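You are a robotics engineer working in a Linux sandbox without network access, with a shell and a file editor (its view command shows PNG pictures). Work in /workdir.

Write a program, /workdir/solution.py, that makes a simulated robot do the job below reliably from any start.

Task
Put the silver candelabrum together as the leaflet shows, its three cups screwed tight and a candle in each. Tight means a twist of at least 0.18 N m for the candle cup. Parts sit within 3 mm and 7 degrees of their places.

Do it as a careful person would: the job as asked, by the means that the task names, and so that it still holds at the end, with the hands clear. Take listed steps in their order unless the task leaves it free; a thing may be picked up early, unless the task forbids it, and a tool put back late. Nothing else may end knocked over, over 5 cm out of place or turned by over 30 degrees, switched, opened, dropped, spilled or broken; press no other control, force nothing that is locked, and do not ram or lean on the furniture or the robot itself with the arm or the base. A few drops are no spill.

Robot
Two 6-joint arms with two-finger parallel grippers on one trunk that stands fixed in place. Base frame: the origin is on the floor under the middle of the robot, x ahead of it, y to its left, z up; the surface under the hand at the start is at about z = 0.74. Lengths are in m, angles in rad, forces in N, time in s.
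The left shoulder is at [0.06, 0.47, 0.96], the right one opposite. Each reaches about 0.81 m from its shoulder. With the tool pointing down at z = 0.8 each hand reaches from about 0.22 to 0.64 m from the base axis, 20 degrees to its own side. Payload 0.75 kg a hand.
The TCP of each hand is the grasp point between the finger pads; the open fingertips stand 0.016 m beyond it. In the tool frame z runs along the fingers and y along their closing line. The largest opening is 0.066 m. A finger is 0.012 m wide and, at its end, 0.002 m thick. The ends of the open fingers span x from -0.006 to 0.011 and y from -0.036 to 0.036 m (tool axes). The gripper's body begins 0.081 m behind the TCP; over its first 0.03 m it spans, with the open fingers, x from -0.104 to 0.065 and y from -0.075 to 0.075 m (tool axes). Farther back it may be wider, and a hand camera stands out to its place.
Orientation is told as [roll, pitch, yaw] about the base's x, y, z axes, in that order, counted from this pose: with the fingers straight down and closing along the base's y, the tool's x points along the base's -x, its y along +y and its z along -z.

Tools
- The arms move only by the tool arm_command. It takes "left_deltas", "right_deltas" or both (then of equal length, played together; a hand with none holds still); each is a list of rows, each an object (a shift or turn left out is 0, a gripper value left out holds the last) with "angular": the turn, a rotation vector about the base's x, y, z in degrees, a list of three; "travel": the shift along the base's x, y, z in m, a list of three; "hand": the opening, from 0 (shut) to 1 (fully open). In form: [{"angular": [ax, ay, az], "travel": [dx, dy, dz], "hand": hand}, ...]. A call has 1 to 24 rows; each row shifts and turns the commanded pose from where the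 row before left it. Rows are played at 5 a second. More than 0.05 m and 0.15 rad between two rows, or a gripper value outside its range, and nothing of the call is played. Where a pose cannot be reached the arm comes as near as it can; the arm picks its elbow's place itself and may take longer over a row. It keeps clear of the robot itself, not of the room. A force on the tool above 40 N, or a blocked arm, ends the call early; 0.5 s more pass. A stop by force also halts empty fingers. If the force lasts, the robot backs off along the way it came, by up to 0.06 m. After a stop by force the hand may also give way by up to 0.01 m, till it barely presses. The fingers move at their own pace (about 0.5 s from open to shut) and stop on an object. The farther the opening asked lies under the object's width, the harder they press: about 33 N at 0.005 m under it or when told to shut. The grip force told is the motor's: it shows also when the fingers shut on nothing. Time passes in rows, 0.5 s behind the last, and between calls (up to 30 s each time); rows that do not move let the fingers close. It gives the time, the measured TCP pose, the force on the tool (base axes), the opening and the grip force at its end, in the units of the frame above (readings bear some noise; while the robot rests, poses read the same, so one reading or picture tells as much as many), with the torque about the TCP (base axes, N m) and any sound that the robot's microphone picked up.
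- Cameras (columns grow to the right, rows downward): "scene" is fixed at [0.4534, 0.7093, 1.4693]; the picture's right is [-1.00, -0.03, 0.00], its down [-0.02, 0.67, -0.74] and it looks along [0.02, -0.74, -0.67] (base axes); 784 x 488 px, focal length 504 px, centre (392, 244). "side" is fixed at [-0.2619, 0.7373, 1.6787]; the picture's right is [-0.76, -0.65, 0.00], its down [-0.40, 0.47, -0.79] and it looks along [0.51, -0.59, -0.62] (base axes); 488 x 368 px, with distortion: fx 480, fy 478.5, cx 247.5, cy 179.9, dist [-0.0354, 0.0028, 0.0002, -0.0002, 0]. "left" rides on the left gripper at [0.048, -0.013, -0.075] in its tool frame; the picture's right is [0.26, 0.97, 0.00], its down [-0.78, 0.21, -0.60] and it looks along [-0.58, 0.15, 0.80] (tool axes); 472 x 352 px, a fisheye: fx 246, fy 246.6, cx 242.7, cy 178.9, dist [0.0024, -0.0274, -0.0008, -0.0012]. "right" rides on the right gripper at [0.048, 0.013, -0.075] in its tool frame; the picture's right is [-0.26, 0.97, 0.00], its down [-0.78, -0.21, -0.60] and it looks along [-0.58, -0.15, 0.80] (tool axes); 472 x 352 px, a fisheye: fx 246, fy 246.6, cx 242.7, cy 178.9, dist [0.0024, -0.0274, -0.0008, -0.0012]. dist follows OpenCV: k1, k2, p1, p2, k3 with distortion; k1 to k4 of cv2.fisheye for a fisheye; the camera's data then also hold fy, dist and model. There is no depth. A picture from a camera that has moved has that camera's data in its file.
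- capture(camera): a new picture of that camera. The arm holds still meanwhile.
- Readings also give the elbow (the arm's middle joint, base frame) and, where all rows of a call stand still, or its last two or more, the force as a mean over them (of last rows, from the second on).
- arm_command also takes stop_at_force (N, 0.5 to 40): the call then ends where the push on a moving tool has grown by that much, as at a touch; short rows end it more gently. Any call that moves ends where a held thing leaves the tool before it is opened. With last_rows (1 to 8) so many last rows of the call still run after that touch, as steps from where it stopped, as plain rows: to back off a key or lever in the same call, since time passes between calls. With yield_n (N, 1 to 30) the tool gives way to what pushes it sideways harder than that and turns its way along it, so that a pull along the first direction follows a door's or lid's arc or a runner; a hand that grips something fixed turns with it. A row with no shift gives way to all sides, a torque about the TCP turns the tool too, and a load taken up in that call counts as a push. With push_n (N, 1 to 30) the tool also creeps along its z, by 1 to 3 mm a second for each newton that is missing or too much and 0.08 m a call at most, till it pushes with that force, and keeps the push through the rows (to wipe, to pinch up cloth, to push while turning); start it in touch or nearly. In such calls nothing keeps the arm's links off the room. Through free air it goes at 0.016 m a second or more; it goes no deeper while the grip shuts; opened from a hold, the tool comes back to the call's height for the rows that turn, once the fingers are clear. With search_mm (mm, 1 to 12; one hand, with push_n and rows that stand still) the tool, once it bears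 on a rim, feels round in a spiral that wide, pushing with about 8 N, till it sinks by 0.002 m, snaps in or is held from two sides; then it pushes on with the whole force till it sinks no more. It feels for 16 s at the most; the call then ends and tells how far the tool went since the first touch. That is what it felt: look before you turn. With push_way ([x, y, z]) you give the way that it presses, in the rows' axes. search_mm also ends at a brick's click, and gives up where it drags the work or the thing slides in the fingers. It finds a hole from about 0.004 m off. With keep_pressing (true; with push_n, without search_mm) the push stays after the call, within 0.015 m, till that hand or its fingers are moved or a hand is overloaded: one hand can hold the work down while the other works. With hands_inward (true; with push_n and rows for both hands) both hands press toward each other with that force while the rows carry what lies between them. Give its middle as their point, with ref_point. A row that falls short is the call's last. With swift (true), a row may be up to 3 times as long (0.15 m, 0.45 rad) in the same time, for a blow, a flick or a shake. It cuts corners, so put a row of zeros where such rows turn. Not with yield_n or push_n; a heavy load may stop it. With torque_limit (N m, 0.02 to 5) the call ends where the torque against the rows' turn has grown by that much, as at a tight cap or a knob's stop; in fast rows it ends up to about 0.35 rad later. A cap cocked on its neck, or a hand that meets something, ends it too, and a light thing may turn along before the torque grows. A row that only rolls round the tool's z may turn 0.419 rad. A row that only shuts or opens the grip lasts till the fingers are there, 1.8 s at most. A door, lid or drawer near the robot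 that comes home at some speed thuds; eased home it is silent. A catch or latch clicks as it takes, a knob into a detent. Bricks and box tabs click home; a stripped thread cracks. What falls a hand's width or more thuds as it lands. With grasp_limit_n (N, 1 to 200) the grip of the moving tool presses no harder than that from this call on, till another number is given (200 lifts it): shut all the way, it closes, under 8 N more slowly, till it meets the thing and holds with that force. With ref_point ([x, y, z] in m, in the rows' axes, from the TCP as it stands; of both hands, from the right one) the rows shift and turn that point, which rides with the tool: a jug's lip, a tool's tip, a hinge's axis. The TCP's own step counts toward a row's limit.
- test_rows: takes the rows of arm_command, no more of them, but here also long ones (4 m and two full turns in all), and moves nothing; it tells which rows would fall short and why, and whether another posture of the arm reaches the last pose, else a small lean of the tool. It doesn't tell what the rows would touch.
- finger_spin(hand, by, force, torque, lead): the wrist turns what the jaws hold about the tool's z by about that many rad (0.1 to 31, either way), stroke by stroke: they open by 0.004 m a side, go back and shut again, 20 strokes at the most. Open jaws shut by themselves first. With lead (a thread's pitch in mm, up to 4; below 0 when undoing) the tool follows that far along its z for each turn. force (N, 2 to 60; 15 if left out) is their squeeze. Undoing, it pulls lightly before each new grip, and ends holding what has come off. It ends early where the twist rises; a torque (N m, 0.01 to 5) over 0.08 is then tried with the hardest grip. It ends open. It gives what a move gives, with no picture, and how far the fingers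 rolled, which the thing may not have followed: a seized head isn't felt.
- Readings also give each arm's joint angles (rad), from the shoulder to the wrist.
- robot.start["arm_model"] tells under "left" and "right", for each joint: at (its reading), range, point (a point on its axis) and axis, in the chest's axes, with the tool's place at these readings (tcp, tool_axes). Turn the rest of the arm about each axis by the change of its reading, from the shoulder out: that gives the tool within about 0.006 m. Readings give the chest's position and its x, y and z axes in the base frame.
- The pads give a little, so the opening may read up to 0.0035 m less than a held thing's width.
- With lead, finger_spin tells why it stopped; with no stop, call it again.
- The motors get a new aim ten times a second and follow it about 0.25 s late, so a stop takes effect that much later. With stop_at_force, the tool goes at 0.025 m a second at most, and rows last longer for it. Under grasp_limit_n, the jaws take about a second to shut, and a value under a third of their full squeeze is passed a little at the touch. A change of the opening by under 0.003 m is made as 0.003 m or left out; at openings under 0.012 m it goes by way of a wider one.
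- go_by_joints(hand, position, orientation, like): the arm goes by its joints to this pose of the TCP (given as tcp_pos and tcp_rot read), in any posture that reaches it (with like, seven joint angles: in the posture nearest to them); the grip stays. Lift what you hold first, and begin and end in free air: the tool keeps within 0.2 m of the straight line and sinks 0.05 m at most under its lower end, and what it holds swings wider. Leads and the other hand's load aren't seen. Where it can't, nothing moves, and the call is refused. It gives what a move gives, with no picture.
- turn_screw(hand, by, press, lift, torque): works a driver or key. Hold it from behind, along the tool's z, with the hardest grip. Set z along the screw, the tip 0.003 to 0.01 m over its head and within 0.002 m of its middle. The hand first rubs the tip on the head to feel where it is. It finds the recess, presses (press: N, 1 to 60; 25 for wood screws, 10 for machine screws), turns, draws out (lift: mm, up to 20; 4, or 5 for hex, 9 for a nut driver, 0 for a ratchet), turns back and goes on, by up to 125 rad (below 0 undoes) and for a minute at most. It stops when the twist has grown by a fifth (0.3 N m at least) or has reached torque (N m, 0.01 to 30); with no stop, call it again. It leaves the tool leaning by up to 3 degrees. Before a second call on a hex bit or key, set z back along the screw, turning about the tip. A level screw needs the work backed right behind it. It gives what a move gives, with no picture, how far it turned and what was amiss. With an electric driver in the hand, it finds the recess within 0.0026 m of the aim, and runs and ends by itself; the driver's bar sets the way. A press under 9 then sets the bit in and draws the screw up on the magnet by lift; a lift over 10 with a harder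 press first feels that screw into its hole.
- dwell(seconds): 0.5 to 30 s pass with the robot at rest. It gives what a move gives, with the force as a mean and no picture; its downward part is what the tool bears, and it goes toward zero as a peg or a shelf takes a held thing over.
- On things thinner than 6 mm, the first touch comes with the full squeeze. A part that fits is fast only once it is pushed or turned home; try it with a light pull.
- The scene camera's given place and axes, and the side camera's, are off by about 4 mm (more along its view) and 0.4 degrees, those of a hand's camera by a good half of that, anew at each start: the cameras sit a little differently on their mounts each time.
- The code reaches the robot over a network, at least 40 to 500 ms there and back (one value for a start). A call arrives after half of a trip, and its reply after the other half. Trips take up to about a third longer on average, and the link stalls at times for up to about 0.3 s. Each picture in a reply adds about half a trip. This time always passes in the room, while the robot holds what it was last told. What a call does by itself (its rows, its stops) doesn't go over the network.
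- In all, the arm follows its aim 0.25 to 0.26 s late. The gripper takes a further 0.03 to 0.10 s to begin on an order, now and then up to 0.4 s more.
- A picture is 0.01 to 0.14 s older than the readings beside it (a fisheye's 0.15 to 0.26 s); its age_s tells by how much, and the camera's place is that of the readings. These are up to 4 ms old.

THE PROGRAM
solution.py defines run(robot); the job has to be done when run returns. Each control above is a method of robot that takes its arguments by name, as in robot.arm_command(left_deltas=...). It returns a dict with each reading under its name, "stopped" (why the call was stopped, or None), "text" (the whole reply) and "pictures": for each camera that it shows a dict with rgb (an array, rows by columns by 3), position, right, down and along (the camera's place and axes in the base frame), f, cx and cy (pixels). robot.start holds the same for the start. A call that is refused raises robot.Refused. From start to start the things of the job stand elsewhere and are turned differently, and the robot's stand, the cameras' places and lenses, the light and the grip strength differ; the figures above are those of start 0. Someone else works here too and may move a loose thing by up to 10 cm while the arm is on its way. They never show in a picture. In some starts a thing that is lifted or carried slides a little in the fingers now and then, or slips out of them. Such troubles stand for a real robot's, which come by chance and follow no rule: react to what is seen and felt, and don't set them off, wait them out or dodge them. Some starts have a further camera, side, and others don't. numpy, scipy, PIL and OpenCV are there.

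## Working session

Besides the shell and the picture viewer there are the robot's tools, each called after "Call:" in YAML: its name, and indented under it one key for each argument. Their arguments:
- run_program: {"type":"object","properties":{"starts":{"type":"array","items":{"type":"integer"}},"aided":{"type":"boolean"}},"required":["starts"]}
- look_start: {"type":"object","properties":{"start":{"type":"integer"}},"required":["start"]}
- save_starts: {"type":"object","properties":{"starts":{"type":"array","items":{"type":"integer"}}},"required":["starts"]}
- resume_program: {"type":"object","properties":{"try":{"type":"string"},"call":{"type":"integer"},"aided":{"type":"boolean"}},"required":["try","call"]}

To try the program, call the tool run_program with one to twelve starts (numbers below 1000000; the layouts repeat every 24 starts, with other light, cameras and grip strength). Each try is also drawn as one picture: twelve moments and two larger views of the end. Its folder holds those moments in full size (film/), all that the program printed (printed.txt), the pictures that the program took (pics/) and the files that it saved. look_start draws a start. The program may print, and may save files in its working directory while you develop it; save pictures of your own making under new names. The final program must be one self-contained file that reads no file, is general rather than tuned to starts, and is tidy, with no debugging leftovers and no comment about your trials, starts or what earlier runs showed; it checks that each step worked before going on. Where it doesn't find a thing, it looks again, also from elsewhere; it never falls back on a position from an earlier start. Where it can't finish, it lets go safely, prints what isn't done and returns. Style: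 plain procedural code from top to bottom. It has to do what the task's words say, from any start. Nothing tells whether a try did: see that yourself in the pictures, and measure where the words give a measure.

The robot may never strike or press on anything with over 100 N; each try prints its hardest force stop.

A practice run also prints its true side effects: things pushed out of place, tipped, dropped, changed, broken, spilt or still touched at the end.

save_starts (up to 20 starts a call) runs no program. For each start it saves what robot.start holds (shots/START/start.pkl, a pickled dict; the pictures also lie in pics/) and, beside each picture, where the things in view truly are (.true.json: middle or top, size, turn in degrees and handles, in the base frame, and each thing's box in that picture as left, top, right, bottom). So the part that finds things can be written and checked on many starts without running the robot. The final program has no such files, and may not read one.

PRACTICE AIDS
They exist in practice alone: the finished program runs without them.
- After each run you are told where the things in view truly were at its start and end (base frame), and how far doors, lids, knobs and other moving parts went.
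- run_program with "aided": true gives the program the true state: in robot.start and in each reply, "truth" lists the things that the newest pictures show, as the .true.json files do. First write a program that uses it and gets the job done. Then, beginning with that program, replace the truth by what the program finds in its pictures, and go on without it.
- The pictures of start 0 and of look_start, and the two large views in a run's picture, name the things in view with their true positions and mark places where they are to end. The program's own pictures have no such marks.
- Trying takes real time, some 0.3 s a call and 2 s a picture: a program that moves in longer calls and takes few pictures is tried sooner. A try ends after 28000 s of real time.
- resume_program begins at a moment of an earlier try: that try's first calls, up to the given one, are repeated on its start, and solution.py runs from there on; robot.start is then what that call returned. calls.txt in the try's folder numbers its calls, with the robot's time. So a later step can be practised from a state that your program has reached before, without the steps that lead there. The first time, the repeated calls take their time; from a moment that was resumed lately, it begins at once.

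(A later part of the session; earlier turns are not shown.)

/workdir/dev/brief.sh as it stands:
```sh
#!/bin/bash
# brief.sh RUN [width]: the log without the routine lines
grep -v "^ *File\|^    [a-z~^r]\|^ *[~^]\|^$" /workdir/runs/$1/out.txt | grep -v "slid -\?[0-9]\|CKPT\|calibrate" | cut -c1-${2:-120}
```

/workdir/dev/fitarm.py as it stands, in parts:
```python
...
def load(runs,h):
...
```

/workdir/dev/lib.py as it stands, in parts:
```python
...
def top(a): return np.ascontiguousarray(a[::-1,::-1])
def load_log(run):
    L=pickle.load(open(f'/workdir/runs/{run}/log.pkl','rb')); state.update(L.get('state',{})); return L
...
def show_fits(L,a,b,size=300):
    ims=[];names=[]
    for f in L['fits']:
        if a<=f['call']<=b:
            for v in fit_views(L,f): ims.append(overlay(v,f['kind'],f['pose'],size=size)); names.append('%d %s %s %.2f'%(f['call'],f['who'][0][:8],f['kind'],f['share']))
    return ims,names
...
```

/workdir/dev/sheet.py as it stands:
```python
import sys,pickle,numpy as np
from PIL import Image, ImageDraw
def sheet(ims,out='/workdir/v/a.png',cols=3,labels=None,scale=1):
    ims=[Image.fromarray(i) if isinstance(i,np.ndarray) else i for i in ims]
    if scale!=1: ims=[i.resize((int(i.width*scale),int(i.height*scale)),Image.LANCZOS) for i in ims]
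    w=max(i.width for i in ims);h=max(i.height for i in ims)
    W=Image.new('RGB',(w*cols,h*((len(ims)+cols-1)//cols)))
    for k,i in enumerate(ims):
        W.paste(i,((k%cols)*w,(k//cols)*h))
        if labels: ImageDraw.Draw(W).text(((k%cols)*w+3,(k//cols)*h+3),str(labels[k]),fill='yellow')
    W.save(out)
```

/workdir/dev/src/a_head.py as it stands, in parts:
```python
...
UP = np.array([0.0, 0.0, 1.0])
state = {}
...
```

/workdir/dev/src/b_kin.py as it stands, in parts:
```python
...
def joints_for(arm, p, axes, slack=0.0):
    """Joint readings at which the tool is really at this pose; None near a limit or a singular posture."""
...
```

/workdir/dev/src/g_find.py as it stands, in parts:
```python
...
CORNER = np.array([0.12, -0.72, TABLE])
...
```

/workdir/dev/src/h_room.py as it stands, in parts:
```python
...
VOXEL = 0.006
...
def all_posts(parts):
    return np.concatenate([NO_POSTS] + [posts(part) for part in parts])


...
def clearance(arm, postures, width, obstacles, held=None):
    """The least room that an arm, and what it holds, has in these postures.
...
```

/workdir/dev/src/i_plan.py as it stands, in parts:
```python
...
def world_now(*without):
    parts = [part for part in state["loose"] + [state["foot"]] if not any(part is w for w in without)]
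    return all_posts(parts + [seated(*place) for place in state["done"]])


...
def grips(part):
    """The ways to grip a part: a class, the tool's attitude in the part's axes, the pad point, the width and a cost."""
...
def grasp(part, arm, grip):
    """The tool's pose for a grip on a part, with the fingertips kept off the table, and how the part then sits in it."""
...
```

```bash
cd /workdir && grep -n "snug\|stroke\|heading" runs/029_start58/out.txt | cut -c1-110 | awk 'NR<70'; echo; bash dev/brief.sh 029_start59 130 | grep -n "take\|set down\|heading\|MISHAP\|site\|snug\|stroke" | head -60
```

```text
94: 519.7  268    heading [-45.  -29.3] 0.47
173:1034.0  554    stroke True 2.79 0.06 0.0315 [-0.7 -0.4  2. ] [-0.5 -0.6  1.2]
174:1044.4  559    stroke True 2.8 0.04 0.0323 [-0.3  0.  -0.8] [-0.5  0.8 -1. ]
175:1054.8  564    stroke True 2.81 0.02 0.0323 [-0.1  0.1  1.5] [-0.9  0.6  1.1]
176:1065.1  569    stroke True 2.8 0.03 0.0315 [-0.5 -0.2 -0.1] [-0.5  0.1 -1.1]
177:1075.5  574    stroke True 2.81 0.07 0.0319 [-0.4  0.1 -1.5] [-0.4  0.  -1.9]
178:1087.6  579    stroke True 2.8 0.13 0.0323 [-0.3  0.1 -0.3] [-0.6  0.3 -0.7]
180:1095.5  584    stroke False -1.95 -0.22 0.0315 [0.3 0.4 1.3] [ 0.5 -0.2  1.3]
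181:1097.3  586      snug -1.922 0.22 0.0315 [359.1 -69.5 924.6]
182:1098.1  587      snug -1.85 0.26 0.0315 [359.1 -69.2 924.5]
183:1098.9  588      snug -1.778 0.25 0.0315 [359.4 -69.4 924.5]
184:1099.7  589      snug -1.717 0.31 0.0315 [359.4 -69.4 925. ]
185:1100.5  590      snug -1.64 0.31 0.0315 [359.1 -69.2 924.9]
188:1114.4  602    heading [ -29.2 -101.2] 0.41

2: 132.2   76 site [360. -80. 740.] 315.0 right
3: 132.2   76 take foot [383.4 -39.7 740. ] right ('slide',) 1.4
9: 193.8   94 take cup [ 589.8 -101.6  740.6] right ('full', 20) 1.6
13: 223.5  108 set down cup [ 440. -560.  740.]
16: 240.0  117 take cup [ 515.9 -140.   740.3] right ('full', 20) 0.3
20: 259.4  125 set down cup [ 480. -400.  740.]
23: 277.9  135 take cup [ 345.2 -184.1  740.2] right ('full', 0) 0.3
27: 304.3  144 set down cup [ 440. -300.  740.]
30: 316.8  152 take collar [359.5 206.3 740.1] left ('full', 35) 0.5
39: 378.9  185 take stem [538.4  68.5 739.6] left ('full', 35) 0.6
41: 383.7  187 MISHAP Traceback (most recent call last):
44: 513.8  261 take stem [446.4  86.9 739.6] left ('full', 35) 0.3
53: 601.1  296 take knop [319.3  93.4 740.1] left ('full', 35) 0.6
62: 647.9  326 take branch [538.4 268.6 755.2] left ('faces', -90, 20, 90) 0.7
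70: 711.9  358    heading [-45.  -37.9] 0.47
71: 711.9  358 take riser [335.6 355.  740.4] left ('full', 35) 0.5
80: 765.2  387 take pan [ 509.3 -227.   739.6] right ('full', 0) 0.6
89: 809.8  412 take pan [ 305.8 -341.7  739.7] right ('full', 20) 1.1
98: 853.8  437 take pan [ 331.5 -539.2  739.5] right ('full', 35) 0.9
107: 899.4  461 take cup [ 438.9 -559.   739.8] right ('full', 0) 0.3
117: 967.2  494    stroke True 2.8 0.01 0.0324 [0.4 0.8 3.9] [-0.3  1.1  4.6]
118: 979.2  499    stroke True 2.8 -0.01 0.0314 [0.5 0.1 0. ] [-0.   1.2 -1.7]
119: 989.8  504    stroke True 2.8 -0.02 0.0317 [0.4 0.4 0.1] [-0.5  0.6  0.9]
120:1003.5  510    stroke True 2.79 0.02 0.0324 [-0.6 -0.4 -0.9] [-0.9 -0.3 -0.7]
121:1017.0  518    stroke True 2.8 0.03 0.0317 [-0.5 -1.   0.9] [-0.4  0.1  1.2]
122:1030.9  524    stroke True 2.78 0.04 0.0317 [ 0.6 -0.4  0.1] [-1.  -0.2  1. ]
124:1039.4  529    stroke False -1.86 -0.19 0.0317 [ 0.9 -0.5 -0.8] [ 1.1 -1.4 -1.4]
125:1041.3  531      snug -1.826 0.22 0.0314 [361.2 -78.6 923. ]
126:1042.2  532      snug -1.754 0.22 0.0314 [361.  -78.9 922.7]
127:1043.0  533      snug -1.69 0.27 0.0314 [360.9 -78.9 922.7]
128:1043.8  534      snug -1.615 0.26 0.0314 [360.4 -78.9 922.7]
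129:1044.7  535      snug -1.545 0.26 0.0314 [360.1 -78.6 922.8]
130:1045.6  536      snug -1.475 0.33 0.0314 [359.9 -78.5 922.8]
131:1046.5  537      snug -1.41 0.37 0.0314 [359.7 -78.4 922.7]
134:1060.5  549    heading [-37.8  36.2] 0.44
135:1060.5  549 take cup [ 438.6 -300.4  739.9] right ('full', 20) 0.2
139:1079.0  558 set down cup [ 390. -560.  740.]
142:1092.6  567 take cup [ 391.1 -559.9  740. ] right ('full', 20) 0.3
146:1105.2  574 set down cup [ 370. -320.  740.]
149:1117.9  582 take cup [ 370.5 -319.   740. ] right ('full', 20) 0.3
153:1131.8  590 set down cup [ 390. -560.  740.]
156:1144.5  598 take cup [ 388.6 -559.3  740. ] right ('full', 20) 0.4
160:1161.6  609 set down cup [ 370. -320.  740.]
163:1174.1  617 take cup [ 371.  -319.7  740. ] right ('full', 20) 0.3
167:1189.5  626 set down cup [ 390. -560.  740.]
170:1202.2  634 take cup [ 389.2 -560.5  740. ] right ('full', 20) 0.4
174:1215.3  641 set down cup [ 370. -320.  740.]
177:1227.8  649 take cup [ 368.8 -320.7  740. ] right ('full', 20) 0.3
181:1244.6  660 set down cup [ 390. -560.  740.]
184:1257.1  668 take cup [ 390.2 -560.1  740. ] right ('full', 20) 0.3
188:1271.6  676 set down cup [ 370. -320.  740.]
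191:1284.4  684 MISHAP Traceback (most recent call last):
195:1413.3  758 take cup [ 369.4 -321.   740.2] right ('full', 20) 0.3
199:1440.7  766 set down cup [ 390. -560.  740.]
202:1453.4  774 take cup [ 388.6 -560.   740. ] right ('full', 20) 0.4
206:1466.7  781 set down cup [ 370. -320.  740.]
209:1479.0  789 take cup [ 369.2 -320.4  740. ] right ('full', 20) 0.3
213:1492.2  796 set down cup [ 390. -560.  740.]
216:1505.0  804 take cup [ 388.3 -560.4  740. ] right ('full', 20) 0.4
220:1518.6  812 set down cup [ 370. -320.  740.]
```

View /workdir/runs/029_start55/film.png

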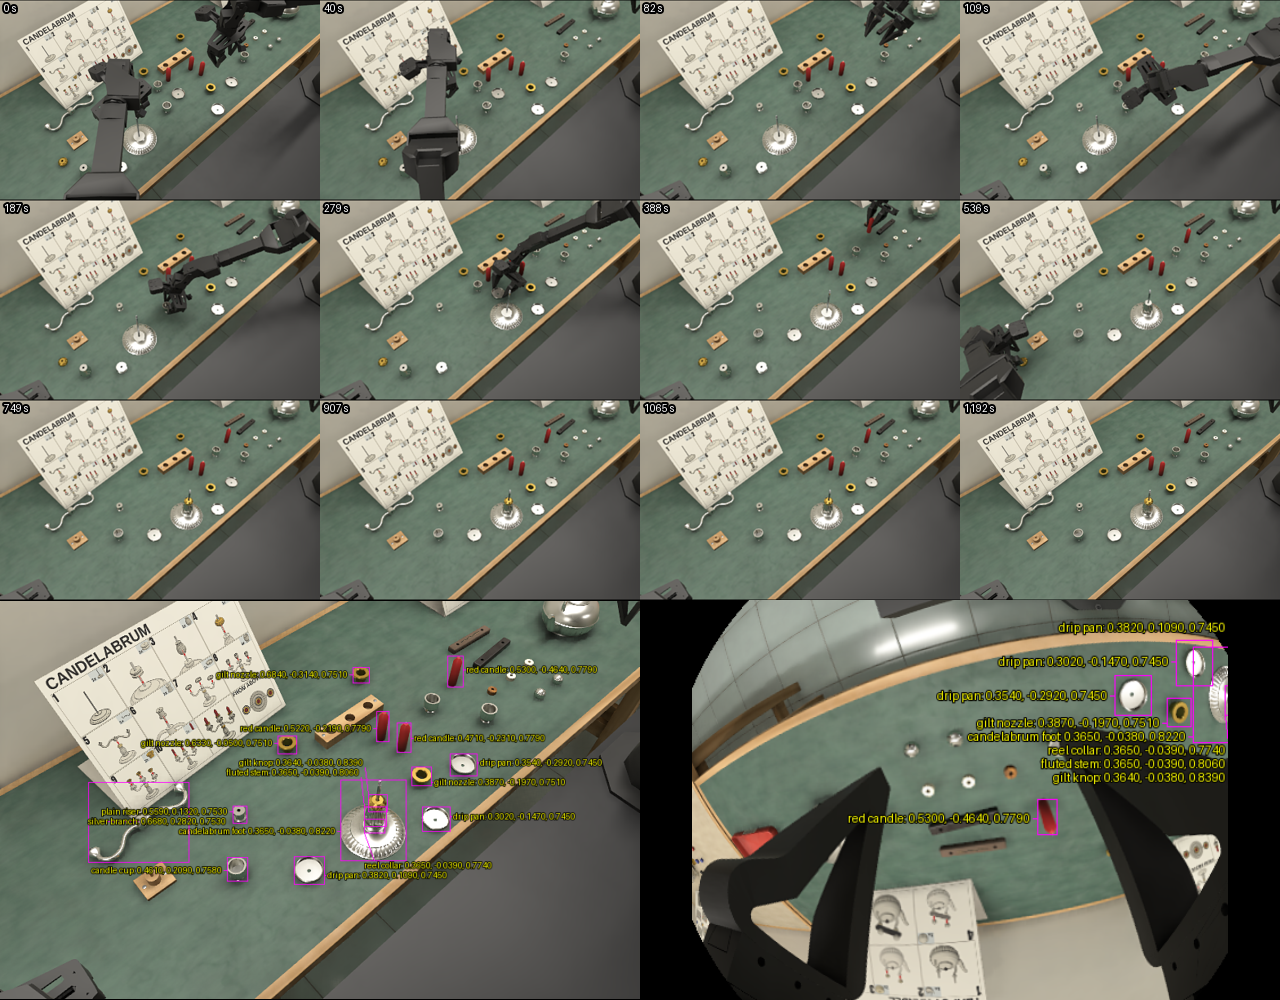

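```bash
cd /workdir && bash dev/brief.sh 029_start62 130 | grep -B16 -A5 "MISHAP" | cut -c1-140; ls shots | tr '\n' ' '; python3 - <<'EOF'
import json,glob,numpy as np
for s in range(24):
    f=glob.glob(f'/workdir/shots/{s}/pics/*scene.true.json')
    if not f: continue
    T={t['name']:t for t in json.load(open(f[0]))['things']}
    b=T.get('silver branch'); ft=T['candelabrum foot']
    if not b: print(s,'none'); continue
    c=np.array(b['centre'][:2]); d=c-[0.06,0.47]
    rel=(b['yaw']-np.degrees(np.arctan2(d[1],d[0]))+90)%180-90
    print(s,b['centre'],'dist %.3f'%np.hypot(*d),'rel %d'%rel,'tilt',b['tilt'],'| foot',ft['centre'][:2])
EOF
```

```text
 441.5  226    gripped 0.0321 32.7
 454.7  233    hold [-0.   0.4 -0.8] 0.5 0.55
 454.7  233    sight (-3, 3) rod [ 0.  -0.3  0.3] 0.45
 460.5  238    down [ 0.1 -0.4 -0.8]
 462.7  239    feel 0.0 [ 0.4  0.4 -8.3]
 472.2  246    seated [ 1.9 -0.2 -0.3] 0.52
 474.1  247 take branch [605.9 351.6 754.1] left ('faces', -90, 0, -90) 1.3
 479.1  249    there [-2.2  2.1 -0.8] 0.34
 485.0  255    down [-0.1 -0.2 -1.7]
 486.2  256    gripped 0.0177 32.9
 503.3  264    hold [-2.3  0.  -1. ] 1.1 0.31
 503.3  264    sight (-4, 1) rod [ 0.1  0.3 -0.5] 0.34
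 510.9  271    down [ 0.1  0.  -0.8]
 513.1  272    feel 0.0 [ 0.1 -0.2 -3. ]
 516.7  273    feel 0.0016 [ 0.2 -0.5 -6.5]
 536.4  282    heading [90.  87.6] 0.13
 536.4  282 MISHAP Traceback (most recent call last):
RuntimeError: the branch isn't to be seen on its seat
 659.7  356 found [('cup', [550.6, -432.2], 1.0, 0.8), ('cup', [490.2, -361.9], 1.0, 0.72), ('nozzle', [466.3, 222.5], 1.0, 0.85),
 659.7  356 take branch [466.6 -39.3 753.1] right ('faces', -90, -35, 90) 1.9
 695.1  358    there [-1.   0.8  0.6] 0.37
 699.2  361    down [-0.7  0.   0.8]
--
1181.5  632    stroke True 2.79 0.01 0.0318 [0.4 0.  1.1] [0.6 0.2 1.1]
1195.3  641    stroke True 2.79 0.09 0.0318 [-0.4 -0.1 -0.6] [-0.8 -0.3  0.1]
1207.3  646    stroke True 2.8 0.1 0.0315 [-0.7  0.5 -0.4] [-1.3 -1.   1.2]
1218.7  651 left 14 {'torque_limit': 0.09} stopped in row 14 (left hand): the torque grew by the amount asked; the commanded pose 
1218.7  651    stroke False 1.99 -0.03 0.0 [-0.2  0.2 -0.8] [4.3 3.5 2.6]
1219.5  652      snug 2.051 0.02 0.0 [361.   57.1 905.6]
1220.3  653      snug 2.12 0.0 0.0 [361.3  56.2 905.6]
1221.0  654      snug 2.194 0.07 0.0 [360.9  56.6 905.6]
1221.8  655      snug 2.259 0.06 0.0 [360.9  56.5 905.7]
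1222.6  656      snug 2.334 0.03 0.0 [361.2  56.5 905.9]
1223.4  657      snug 2.403 0.1 0.0 [361.2  56.1 906.2]
1224.2  658      snug 2.47 0.06 0.0 [361.2  56.1 906.3]
1225.0  659      snug 2.545 0.04 0.0 [360.9  55.8 906.3]
1225.9  660      snug 2.616 0.08 0.0 [361.   55.8 906.4]
1226.7  661      snug 2.683 0.11 0.0 [361.1  55.5 906.3]
1227.5  662      snug 2.761 0.04 0.0 [360.1  56.2 907.2]
1236.4  668 MISHAP Traceback (most recent call last):
RuntimeError: the cup isn't on its thread
1359.4  742 found [('cup', [490.1, -362.0], 1.0, 0.75), ('nozzle', [466.0, 222.1], 1.0, 0.85), ('candle', [580.8, 236.2], 1.0, 0.8
1359.4  742    pans [0.39 0.28 0.12]
1359.4  742    seated [1.2 0.7 1.1] 0.53
1359.4  742 retighten 1 left
0 1 10 11 12 13 14 15 16 17 18 19 2 20 21 22 23 3 4 5 6 7 8 9 0 [0.533, 0.323, 0.753] dist 0.495 rel 22 tilt 90 | foot [0.458, -0.026]
1 [0.566, 0.329, 0.753] dist 0.525 rel -66 tilt 90 | foot [0.502, 0.232]
2 [0.487, 0.28, 0.754] dist 0.467 rel -49 tilt 80 | foot [0.551, 0.002]
3 [0.589, 0.224, 0.753] dist 0.583 rel -88 tilt 90 | foot [0.442, 0.041]
4 [0.49, 0.276, 0.753] dist 0.472 rel 50 tilt 90 | foot [0.504, 0.018]
5 [0.52, 0.319, 0.753] dist 0.484 rel 41 tilt 90 | foot [0.493, 0.052]
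6 [0.53, 0.404, 0.762] dist 0.475 rel -83 tilt 35 | foot [0.446, 0.085]
7 [0.668, 0.282, 0.753] dist 0.636 rel -66 tilt 90 | foot [0.406, 0.159]
8 [0.596, 0.34, 0.753] dist 0.552 rel -30 tilt 90 | foot [0.523, -0.034]
9 [0.51, 0.423, 0.753] dist 0.452 rel -21 tilt 90 | foot [0.335, -0.169]
10 [0.597, 0.3, 0.753] dist 0.563 rel -6 tilt 90 | foot [0.488, 0.083]
11 [0.542, 0.268, 0.753] dist 0.523 rel 80 tilt 90 | foot [0.386, -0.041]
12 [0.558, 0.266, 0.753] dist 0.538 rel 16 tilt 90 | foot [0.562, 0.117]
13 [0.423, 0.055, 0.753] dist 0.551 rel 11 tilt 90 | foot [0.368, -0.098]
14 [0.602, 0.355, 0.753] dist 0.554 rel -77 tilt 90 | foot [0.537, 0.074]
15 [0.623, 0.365, 0.753] dist 0.573 rel 86 tilt 90 | foot [0.453, -0.035]
16 [0.624, 0.322, 0.753] dist 0.583 rel -46 tilt 90 | foot [0.45, -0.038]
17 [0.546, 0.296, 0.753] dist 0.516 rel 84 tilt 90 | foot [0.403, -0.215]
18 [0.586, 0.315, 0.753] dist 0.548 rel -35 tilt 90 | foot [0.493, 0.007]
19 [0.356, 0.328, 0.753] dist 0.328 rel 63 tilt 90 | foot [0.515, 0.038]
20 [0.617, 0.258, 0.753] dist 0.596 rel 69 tilt 90 | foot [0.456, 0.029]
21 [0.573, 0.441, 0.753] dist 0.514 rel -45 tilt 90 | foot [0.581, 0.081]
22 [0.505, 0.109, 0.753] dist 0.573 rel -52 tilt 90 | foot [0.426, 0.196]
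23 [0.469, 0.401, 0.753] dist 0.415 rel -74 tilt 90 | foot [0.516, -0.001]
```

```bash
cd /workdir && cat dev/t6.py; cat dev/lib.py; for s in 56 60 62; do grep  "stroke\|heading\|snug" runs/029_start$s/out.txt | cut -c1-100 | awk '{print}' | grep -v "stroke True .* 0.0[0-5] \|stroke True .* -0.0" | cut -c8-75 | head -42; echo; done
```

```text
exec(open('/workdir/dev/lib.py').read())
import time,copy
def d(pick): return '%s%s:%.1f'%(pick['arm'][0],''.join(map(str,pick['grip'][0])),pick['total']) if pick['total']<np.inf else 'NONE'
def move_part(part,plan):
    print('   relay',part['kind'],part['p'][:2].round(2),d(plan),plan['rest'][0][:2].round(2)); part.update(settled(part['kind'],*plan['rest']))
def slide_foot(plan):
    print('   slide',d(plan),np.degrees(np.arccos(-plan['axes'][2,2])).round(),joints_for(plan['arm'],plan['p'],plan['axes']).round(2),joints_for(plan['arm'],*plan['end']).round(2)); state['foot']['p']=state['sockets'][0]
def mount(part,index,plan):
    print('  ',part['kind'],index,part['p'][:2].round(2),d(plan),end='' if index<2 else '\n')
    if part['kind']=='branch': g=plan['goal']; set_sockets(state['sockets'][0],np.arctan2(g[1,0],g[0,0])); print(' heading',np.degrees(state['heading']).round())
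    state['loose']=[p for p in state['loose'] if p is not part]; state['done'].append((part['kind'],index)); state['tight'].add(index)
def retighten(i): pass
def dry(P):
    t=time.time(); state.update(foot=[p for p in P if p['kind']=='foot'][0],loose=[p for p in P if p['kind']!='foot'],done=[],tight=set(),checked=False)
    print('foot',state['foot']['p'][:2].round(3))
    try:
        set_up_foot()
        if not FOOT_ONLY: assemble()
    except RuntimeError as e: print('FAIL',e)
    print('   %.0fs'%(time.time()-t))
FOOT_ONLY='f' in sys.argv
if __name__=='__main__':
  R=pickle.load(open('dev/found.pkl','rb')); M=pickle.load(open('dev/maps.pkl','rb'))
  for s in [int(a) for a in sys.argv[1:] if a.isdigit()] or (0,2,6,9,13,17):
    state['error']={h:CAL2[s,h].copy() for h in ARMS}; state['room'],state['floor']=M[s]; print('START',s,end=' '); dry(copy.deepcopy(R[s]))
import sys,pickle,json,glob
sys.path.insert(0,'/workdir/dev')
for f in ('a_head','b_kin','c_move','d_see','e_shape','f_survey','g_find','h_room','i_plan','j_act','k_main'): exec(open(f'/workdir/dev/src/{f}.py').read())
import vis
from sheet import sheet
np.set_printoptions(precision=4, suppress=True, linewidth=200)
CAL=pickle.load(open('/workdir/dev/cal.pkl','rb'))
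def truecam(l,s):
    c=vis.camera(l['pic']); h=l['cam']
    if h in ARMS:
        state['reply']=l['r']; q=read_joints(h); c['o'],c['R']=true_camera(h,q,CAL[s,h]); c['q']=q
    return c
def ortho(c,o,u,v,nu,nv,res):
    a,b=np.meshgrid((np.arange(nu)-nu/2+.5)*res,(nv/2-.5-np.arange(nv))*res)
    P=o+a[...,None]*u+b[...,None]*v
    return np.clip(vis.sample(c['img'],vis.project(c,P)),0,255).astype(np.uint8)
def grid(im,res,step=0.01):
    im=im.copy(); nv,nu=im.shape[:2]; k=step/res
    for i in range(-40,41):
        for j in range(-40,41):
            x,y=int(round(nu/2+i*k)),int(round(nv/2+j*k))
            if 0<=x<nu and 0<=y<nv: cv2.circle(im,(x,y),2 if i%5==0 and j%5==0 else 1,(255,0,255) if i and j else (0,255,255),-1)
    return im
def note(*a): print(*a)
def mm(v): return np.round(np.asarray(v) * 1000, 1)
def view_of(l):
    state['reply']=l['r']; return make_view(l['cam'],l['pic'])
def use_cal(s): state['error']={h:CAL[s,h].copy() for h in ARMS}
def overlay(view,kind,pose,flanks=True,size=220,half=None):
    pts,_,_=visible_edges(view,kind,*pose,flanks)
    if not len(pts): return np.zeros((size,size,3),np.uint8)
    uv=project(view,pose[0]+pts@pose[1].T); c=(uv.max(0)+uv.min(0))/2; h=half or max((uv.max(0)-uv.min(0)).max()*0.65,12); k=size/(2*h)
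    M=np.array([[k,0,size/2-k*c[0]],[0,k,size/2-k*c[1]]]); im=cv2.warpAffine(np.clip(255*(view['rgb']/255)**.8,0,255).astype(np.uint8),M,(size,size),flags=cv2.INTER_CUBIC)
    for u in uv@M[:,:2].T+M[:,2]: cv2.circle(im,(int(u[0]*4),int(u[1]*4)),4,(255,0,255),-1,cv2.LINE_AA,2)
    return im
def load_survey(run,cal=None):
    L=pickle.load(open(f'/workdir/runs/{run}/log.pkl','rb')); state['mat']={}
    state['error']=cal or {h:np.zeros(17) for h in ARMS}
    V=[view_of(l) for l in L if l['cam'] in ARMS][:32]
    for h in ARMS: learn_mat(h,[v for v in V if v['arm']==h])
    T={}
    for l in L[:33]:
        for t in l['truth'] or []: T.setdefault((t['name'],tuple(t['centre'])),t)
    return V,list(T.values())
def kind_of(t): return [k for k in list(SECTION)+['branch'] if k in t['name'].split()[-1]][0] if t['name'].split()[-1] in list(SECTION)+['branch'] else None
CAL2=pickle.load(open('/workdir/dev/cal2.pkl','rb'))
def cal_survey(s): return load_survey(f'012_start{s}',{h:CAL2[s,h].copy() for h in ARMS})
def top(a): return np.ascontiguousarray(a[::-1,::-1])
def load_log(run):
    L=pickle.load(open(f'/workdir/runs/{run}/log.pkl','rb')); state.update(L.get('state',{})); return L
def log_view(L,i,rec=None):
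    v=L['views'][i]; view=dict(v,rgb=cv2.imdecode(v['png'],1).astype(np.float32))
    view['origin'],view['axes']=true_camera(v['arm'],v['q']); view['clear']=clear_of_fingers(view,v['width'])
    if rec: view['origin'],view['axes']=rec[1],rec[2]; view['clear']=np.unpackbits(rec[3]).reshape(352,472).astype(np.float32)
    return view
def gam(a): return np.clip(255*(np.asarray(a)/255)**.8,0,255).astype(np.uint8)
def fit_views(L,f): return [log_view(L,r[0],r) for r in f['views']]
def show_fits(L,a,b,size=300):
    ims=[];names=[]
    for f in L['fits']:
        if a<=f['call']<=b:
            for v in fit_views(L,f): ims.append(overlay(v,f['kind'],f['pose'],size=size)); names.append('%d %s %s %.2f'%(f['call'],f['who'][0][:8],f['kind'],f['share']))
    return ims,names
def show_views(L,a,b,cols=3,scale=1):
    ids=[i for i,v in enumerate(L['views']) if a<=v['call']<=b]
    sheet([gam(log_view(L,i)['rgb']) for i in ids],labels=[L['views'][i]['call'] for i in ids],cols=cols,scale=scale)
 273    heading [-45.  -22.5] 0.47
 526    stroke False 2.74 -0.28 0.0316 [ 0.2 -1.8 -2.8] [-1.  -1.2 -
 528      snug 2.768 0.31 0.0313 [366.5 -75.6 921. ]
 529      snug 2.84 0.35 0.0316 [366.4 -75.1 921. ]
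 541    heading [-22.6 -31.6] 0.52
 584    stroke True 2.79 0.0 0.0325 [ 0.1 -0.1  1.8] [0.6 0.4 2.6]
 589    stroke True 2.79 0.07 0.0316 [-0.  -0.5  0.2] [ 0.4 -1.9 -1.
 594    stroke True 2.8 0.08 0.0322 [ 0.  -0.6  2.9] [-0.3  0.2  4.6
 599    stroke False 2.09 -0.1 0.0316 [ 0.6  0.2 -0.7] [ 1.4 -1.4 -1
 600      snug 2.13 0.1 0.0313 [ 453.1 -132.8  901.2]
 601      snug 2.198 0.19 0.0313 [ 453.2 -132.9  901.3]
 602      snug 2.256 0.29 0.0313 [ 453.1 -133.   901.3]
 603      snug 2.322 0.34 0.0316 [ 453.2 -133.2  901.2]
 668    stroke False 2.05 -0.4 0.0319 [-1.4 -0.3  0.4] [-4.1  1.6  0
 669      snug 2.059 0.21 0.0319 [279.5 -24.  903.4]
 670      snug 2.13 0.25 0.0316 [279.8 -24.1 903.4]
 671      snug 2.187 0.43 0.0316 [280.3 -24.1 903.4]

 423    heading [-30.  -9.] 0.41
 605    stroke True 2.81 0.0 0.0325 [ 0.5 -1.  -1.2] [ 0.  -0.7 -1.4
 611    stroke False 0.1 -0.2 0.0317 [ 0.1 -1.3  1.5] [-4.2 -0.7  1.
 613      snug 0.126 0.19 0.0317 [379.6 -92.4 924.8]
 614      snug 0.196 0.21 0.0317 [379.6 -92.4 924.8]
 615      snug 0.265 0.23 0.0317 [379.6 -92.4 924.8]
 616      snug 0.333 0.19 0.0317 [379.6 -92.4 924.8]
 617      snug 0.407 0.22 0.0317 [379.2 -92.1 924.5]
 618      snug 0.476 0.28 0.0317 [379.5 -92.3 924.8]
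 619      snug 0.55 0.3 0.0317 [379.7 -92.1 924.8]
 620      snug 0.618 0.28 0.0317 [379.5 -92.  924.5]
 621      snug 0.687 0.34 0.0317 [379.6 -92.1 924.5]
 633    heading [ -9.1 -50.1] 0.45
 678    stroke True 2.81 0.07 0.0317 [-0.3 -0.3  1.3] [-0.3 -1.7  1.
 684    stroke True 2.81 0.1 0.0323 [ 0.1 -0.5  0.4] [ 0.5 -0.8  0.1
 704    stroke False 2.2 -0.08 0.0317 [-0.9  0.  -0.4] [-0.6 -0.9 -0
 705      snug 2.253 0.06 0.0317 [ 443.8 -171.2  902.8]
 706      snug 2.32 0.1 0.0317 [ 443.5 -170.9  902.8]
 707      snug 2.388 0.19 0.0317 [ 443.6 -171.1  902.8]
 708      snug 2.452 0.23 0.0317 [ 443.5 -170.9  902.8]
 709      snug 2.525 0.3 0.0317 [ 443.4 -171.1  902.7]
 710      snug 2.59 0.4 0.0317 [ 443.4 -170.8  902.8]
 757    stroke True 2.79 0.07 0.0321 [-0.2  0.4  0.4] [-0.3  0.5  0.
 783    stroke False 2.07 -0.11 0.0328 [ 0.4  0.4 -3.1] [ 0.1  1.8 -
 784      snug 2.108 0.23 0.0328 [318.1 -14.2 900.5]
 785      snug 2.188 0.16 0.0328 [318.1 -14.4 900.8]
 786      snug 2.262 0.1 0.0325 [318.1 -14.3 900.8]
 787      snug 2.33 0.1 0.0319 [318.4 -14.5 900.8]
 788      snug 2.393 0.25 0.0317 [319.  -14.8 900.9]
 789      snug 2.458 0.31 0.0317 [318.6 -14.7 900.7]
 790      snug 2.524 0.41 0.0319 [318.4 -14.6 901. ]

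 282    heading [90.  87.6] 0.13
 387    heading [120.  117.1] 0.53
 546    stroke True 2.8 0.08 0.0324 [-1.2  1.  -1. ] [-1.9  1.4 -3. 
 551    stroke True 2.8 0.07 0.0318 [-0.2  0.8  2.4] [-0.7  1.4  3.6
 556    stroke False 2.44 -0.16 0.0315 [-0.8  0.5 -0. ] [-3.   1.4 -
 558      snug 2.465 0.19 0.0315 [372.  -44.9 922.4]
 559      snug 2.535 0.2 0.0315 [372.1 -44.7 922.4]
 560      snug 2.605 0.23 0.0315 [371.9 -44.5 922.8]
 561      snug 2.676 0.27 0.0315 [371.8 -44.5 922.7]
 562      snug 2.748 0.28 0.0315 [372.2 -44.5 922.7]
 563      snug 2.813 0.28 0.0315 [372.3 -44.4 922.6]
 570    stroke False -2.79 0.02 0.0321 [-1.4  1.6 -1.2] [-1.4  1.6 -
 572      snug -2.746 0.3 0.0321 [372.9 -44.5 923.7]
 573      snug -2.678 0.37 0.0321 [372.9 -44.5 923.7]
 585    heading [116.8  98.8] 0.42
 641    stroke True 2.79 0.09 0.0318 [-0.4 -0.1 -0.6] [-0.8 -0.3  0.
 646    stroke True 2.8 0.1 0.0315 [-0.7  0.5 -0.4] [-1.3 -1.   1.2]
 651    stroke False 1.99 -0.03 0.0 [-0.2  0.2 -0.8] [4.3 3.5 2.6]
 652      snug 2.051 0.02 0.0 [361.   57.1 905.6]
 653      snug 2.12 0.0 0.0 [361.3  56.2 905.6]
 654      snug 2.194 0.07 0.0 [360.9  56.6 905.6]
 655      snug 2.259 0.06 0.0 [360.9  56.5 905.7]
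 656      snug 2.334 0.03 0.0 [361.2  56.5 905.9]
 657      snug 2.403 0.1 0.0 [361.2  56.1 906.2]
 658      snug 2.47 0.06 0.0 [361.2  56.1 906.3]
 659      snug 2.545 0.04 0.0 [360.9  55.8 906.3]
 660      snug 2.616 0.08 0.0 [361.   55.8 906.4]
 661      snug 2.683 0.11 0.0 [361.1  55.5 906.3]
 662      snug 2.761 0.04 0.0 [360.1  56.2 907.2]
 755    stroke False -2.8 0.05 0.0324 [0.9 0.1 0.1] [0.9 0.1 0.1]
 756      snug -2.751 0.3 0.0324 [342.4  18.7 902.1]
 757      snug -2.682 0.27 0.0324 [342.5  18.4 902. ]
 758      snug -2.602 0.22 0.0324 [342.5  18.3 902. ]
 759      snug -2.526 0.09 0.0318 [342.3  18.1 901.7]
 766    stroke False -2.79 0.03 0.0324 [0.7 0.5 1.6] [0.7 0.5 1.6]
 767      snug -2.75 0.41 0.0324 [342.3  19.2 903.6]
 768      snug -2.679 0.36 0.0324 [342.4  19.2 903. ]
 776    heading [107.2 108.2] 0.27
 815    stroke True 2.8 0.1 0.0324 [ 0.  -0.2 -1. ] [ 1.  -1.4 -1.4]
 820    stroke True 2.8 0.0 0.0315 [ 0.7  0.  -0.1] [ 0.8 -0.8 -0.9]
 832    stroke True 2.79 0.07 0.0324 [-0.2  0.1  1. ] [ 0.7 -0.   1.
 838    stroke True 2.79 0.0 0.0315 [0.5 0.  0.2] [ 1.7 -0.6 -0.2]
```

```bash
cd /workdir && sed -n '/take branch \[605/,/MISHAP/p' runs/029_start62/out.txt | cut -c1-120; cat > /tmp/v1.py <<'EOF'
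exec(open('/workdir/dev/lib.py').read())
L=load_log('029_start62')
ims,names=show_fits(L,249,282,size=330)
print(names)
sheet(ims[:12],labels=names[:12],cols=4)
EOF
python3 /tmp/v1.py
```

```text
 474.1  247 take branch [605.9 351.6 754.1] left ('faces', -90, 0, -90) 1.3
 479.1  249    there [-2.2  2.1 -0.8] 0.34
 485.0  255    down [-0.1 -0.2 -1.7]
 486.2  256    gripped 0.0177 32.9
 503.3  264    hold [-2.3  0.  -1. ] 1.1 0.31
 503.3  264    sight (-4, 1) rod [ 0.1  0.3 -0.5] 0.34
 510.9  271    down [ 0.1  0.  -0.8]
 513.1  272    feel 0.0 [ 0.1 -0.2 -3. ]
 516.7  273    feel 0.0016 [ 0.2 -0.5 -6.5]
 517.7  274    slid 50.1 43.5 [0.1 0.2]
 536.4  282    heading [90.  87.6] 0.13
 536.4  282 MISHAP Traceback (most recent call last):
['249 still_th branch 0.34', '264 check_ho branch 0.31', '264 check_ho branch 0.31', '264 sight rod 0.34', '264 sight rod 0.34', '264 sight rod 0.34', '282 find_hea branch 0.13', '282 find_hea branch 0.13']
```

View /workdir/v/a.png

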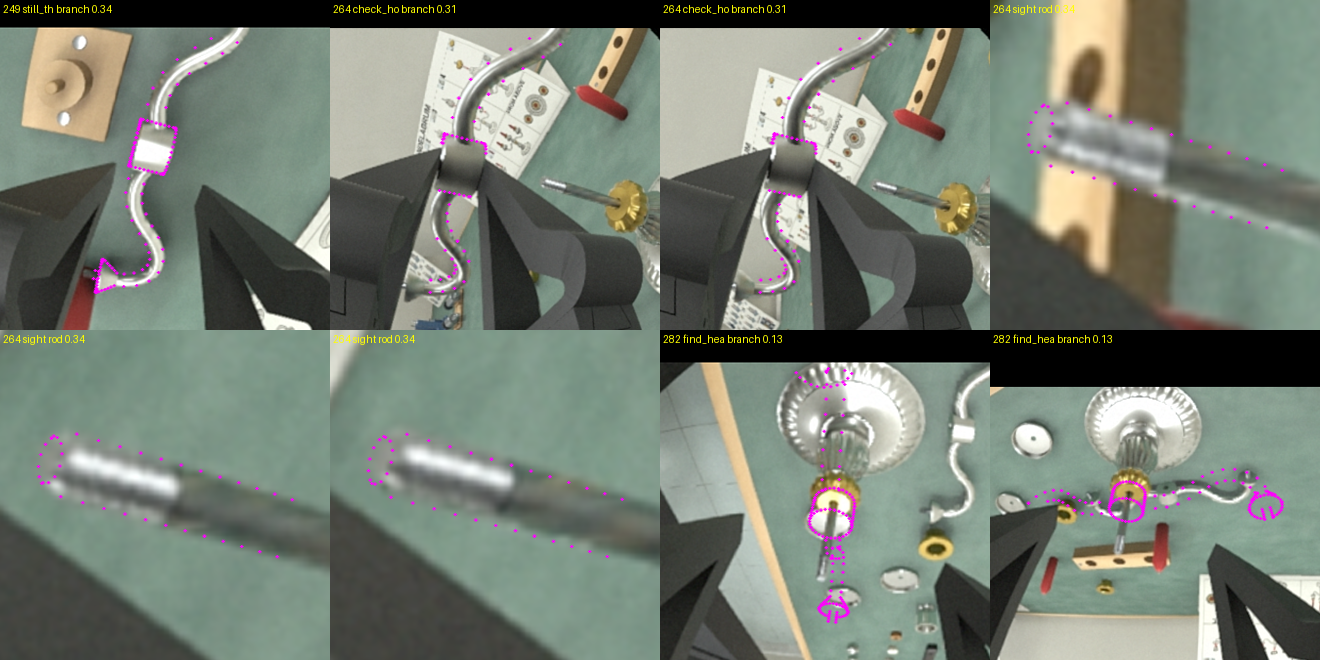

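```bash
cd /workdir && cat > dev/stat.py <<'EOF'
import re,sys,glob,collections
import numpy as np
runs=sys.argv[1:]
R=collections.defaultdict(list)
for pat in runs:
  for f in sorted(glob.glob(f'/workdir/runs/{pat}*/out.txt')):
    kind=None; cur=None
    for l in open(f):
        w=l.split()
        if len(w)<4: continue
        if w[2]=='take': kind=w[3]; cur=None
        if w[2]=='sight':
            cur=dict(run=f.split('/')[-2][-3:].strip('t'),sight=l.split('sight')[1].strip(),feel=[],slid=[]); R[kind].append(cur)
        if cur is None: continue
        if w[2]=='feel': cur['feel'].append(float(re.findall(r'-?\d+\.\d*',l)[-1]))
        if w[2]=='slid' and '[' not in w[3]: cur['slid'].append((float(w[3]),float(w[4])))
for k,v in R.items():
    print(k,len(v),'first try',sum(len(c['feel'])==1 for c in v),'| others:',[(c['run'],c['feel']) for c in v if len(c['feel'])!=1])
    if k in('branch',): 
        for c in v: print('    ',c)
    else: print('    ','first sink',np.percentile([c['feel'][-1] for c in v if c['feel']],[0,50,90,100]),'short of target',np.percentile([c['slid'][-1][0]-c['slid'][-1][1] for c in v if c['slid']] or [0],[0,50,90,100]).round(1),'let go above seat',np.percentile([c['slid'][-1][0] for c in v if c['slid']] or [0],[0,50,100]).round(1))
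EOF
python3 dev/stat.py 025 026 029
```

```text
collar 11 first try 11 | others: []
     first sink [-9.4 -7.5 -5.9 -5.9] short of target [-1.   0.8  1.4  1.6] let go above seat [24.  25.9 28.5]
stem 11 first try 9 | others: [('49', [-3.3, -8.3]), ('52', [-3.0, -10.2])]
     first sink [-10.2  -7.4  -6.8  -6.3] short of target [-0.8  0.5  1.   1.7] let go above seat [-0.7  3.5  8.1]
knop 11 first try 11 | others: []
     first sink [-8.5 -7.9 -6.8 -6.5] short of target [0.  0.9 1.1 1.7] let go above seat [0.  0.9 1.7]
branch 12 first try 8 | others: [('53', [-2.6, -12.8]), ('56', [-3.2, -9.1]), ('60', [-0.6, -11.9]), ('62', [-3.0, -6.5])]
     {'run': '30', 'sight': '(-3, 3) rod [ 0.6 -0.3 -0.3] 0.34', 'feel': [-3.6], 'slid': [(37.1, 31.7), (25.4, 17.1), (18.9, 5.4), (14.8, -0.0)]}
     {'run': '30', 'sight': '(-3, 3) rod [-0.7  0.1  0.5] 0.31', 'feel': [-6.3], 'slid': [(38.0, 31.9)]}
     {'run': '50', 'sight': '(-1, 4) rod [-0.1 -1.4  0.7] 0.53', 'feel': [-9.6], 'slid': [(26.0, 26.6), (15.3, 14.5)]}
     {'run': '49', 'sight': '(-4, 1) rod [-1.1 -0.6 -0.9] 0.4', 'feel': [-9.4], 'slid': [(25.1, 26.1)]}
     {'run': '52', 'sight': '(-1, 4) rod [-0.4  0.4  0.9] 0.55', 'feel': [-7.1], 'slid': [(30.1, 29.3), (14.2, 14.5)]}
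     {'run': '53', 'sight': '(-2, 3) rod [-0.5  0.7  0.8] 0.56', 'feel': [-2.6, -12.8], 'slid': [(22.7, 23.6), (14.0, 14.5)]}
     {'run': '56', 'sight': '(-1, 4) rod [-1.3  0.5  0.7] 0.51', 'feel': [-3.2, -9.1], 'slid': [(40.8, 27.1), (29.4, 20.8), (27.4, 14.5)]}
     {'run': '58', 'sight': '(-1, 4) rod [-0.7 -0.   0.4] 0.58', 'feel': [-6.8], 'slid': [(31.5, 29.1), (17.4, 14.5)]}
     {'run': '59', 'sight': '(-1, 4) rod [0.4 0.1 0.6] 0.56', 'feel': [-8.0], 'slid': [(29.0, 28.2), (16.0, 14.5)]}
     {'run': '60', 'sight': '(-2, 2) rod [ 0.1 -0.2 -0.6] 0.52', 'feel': [-0.6, -11.9], 'slid': [(24.5, 23.0), (15.8, 14.5)]}
     {'run': '62', 'sight': '(-4, 1) rod [ 0.1  0.3 -0.5] 0.34', 'feel': [-3.0, -6.5], 'slid': [(50.1, 43.5)]}
     {'run': '62', 'sight': '(-2, 4) rod [-1.3  0.7 -0.4] 0.44', 'feel': [-7.5], 'slid': [(28.3, 27.6), (17.9, 17.4)]}
riser 9 first try 9 | others: []
     first sink [-8.4  -7.7  -6.78 -5.9 ] short of target [0.  0.9 1.3 3. ] let go above seat [0.  0.9 3. ]
pan 28 first try 27 | others: [('49', [-7.9, -9.5, -10.2, -10.2])]
     first sink [-18.2  -16.7   -7.57  -6.3 ] short of target [-3.   0.3  1.4  1.9] let go above seat [-3.   0.3  1.9]
cup 23 first try 22 | others: [('49', [-0.9, -0.7, -3.5])]
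     first sink [-4.  -3.1 -2.6 -1.6] short of target [0. 0. 0. 0.] let go above seat [0. 0. 0.]
nozzle 21 first try 20 | others: [('30', [-1.6, -12.7])]
     first sink [-12.7  -7.4  -6.1  -4.6] short of target [-0.2  0.7  1.7  2.7] let go above seat [-0.2  0.7  2.7]
candle 17 first try 16 | others: [('60', [-0.9, -2.7, -2.7, -12.3])]
     first sink [-12.3   -8.2   -7.52  -7.1 ] short of target [-1.   0.2  0.6  1.3] let go above seat [-1.   0.2  1.3]
```

```bash
cd /workdir && cat > /tmp/v2.py <<'EOF'
exec(open('/workdir/dev/lib.py').read())
L=load_log('029_start55')
b=[p for p in state['loose'] if p['kind']=='branch'][0]; print(b['p'],b['axes'].round(2),b['share'])
ob=world_now(b)
for g in grips(b):
    if (b['axes']@g[1])[2,2]>-0.5: continue
    pk=grasp(b,'left',g); qs=[joints_for('left',pk['p']+UP*h,pk['axes'],1.0) for h in (0,pk['rise'])]
    print(g[0],[None if q is None else q.round(2) for q in qs], None if qs[0] is None else round(clearance('left',qs[:1],pk['open'],ob),4))
T=state['tops']; im=np.clip(T/0.25*255,0,255).astype(np.uint8); im=cv2.applyColorMap(im,cv2.COLORMAP_JET); im[T<0]=255
im=cv2.resize(im,None,fx=5,fy=5,interpolation=cv2.INTER_NEAREST)
for x,y,r,_,_ in all_posts(state['loose']+[state['foot']]): cv2.circle(im,(int((y-CORNER[1])/VOXEL*5),int((x-CORNER[0])/VOXEL*5)),int(r/VOXEL*5),(0,0,0),1)
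sheet([top(im)])
EOF
python3 /tmp/v2.py
```

```text
[0.668  0.283  0.7528] [[-0.11  0.06  0.99]
 [ 0.99  0.    0.11]
 [ 0.    1.   -0.06]] 0.43934217493958366
('faces', -90, 0, 90) [None, None] None
('faces', -90, 0, -90) [None, None] None
('faces', -90, 20, 90) [None, None] None
('faces', -90, 20, -90) [None, None] None
('faces', -90, -20, 90) [None, None] None
('faces', -90, -20, -90) [None, None] None
('faces', -90, 35, 90) [None, None] None
('faces', -90, 35, -90) [None, None] None
('faces', -90, -35, 90) [None, None] None
('faces', -90, -35, -90) [None, None] None
```

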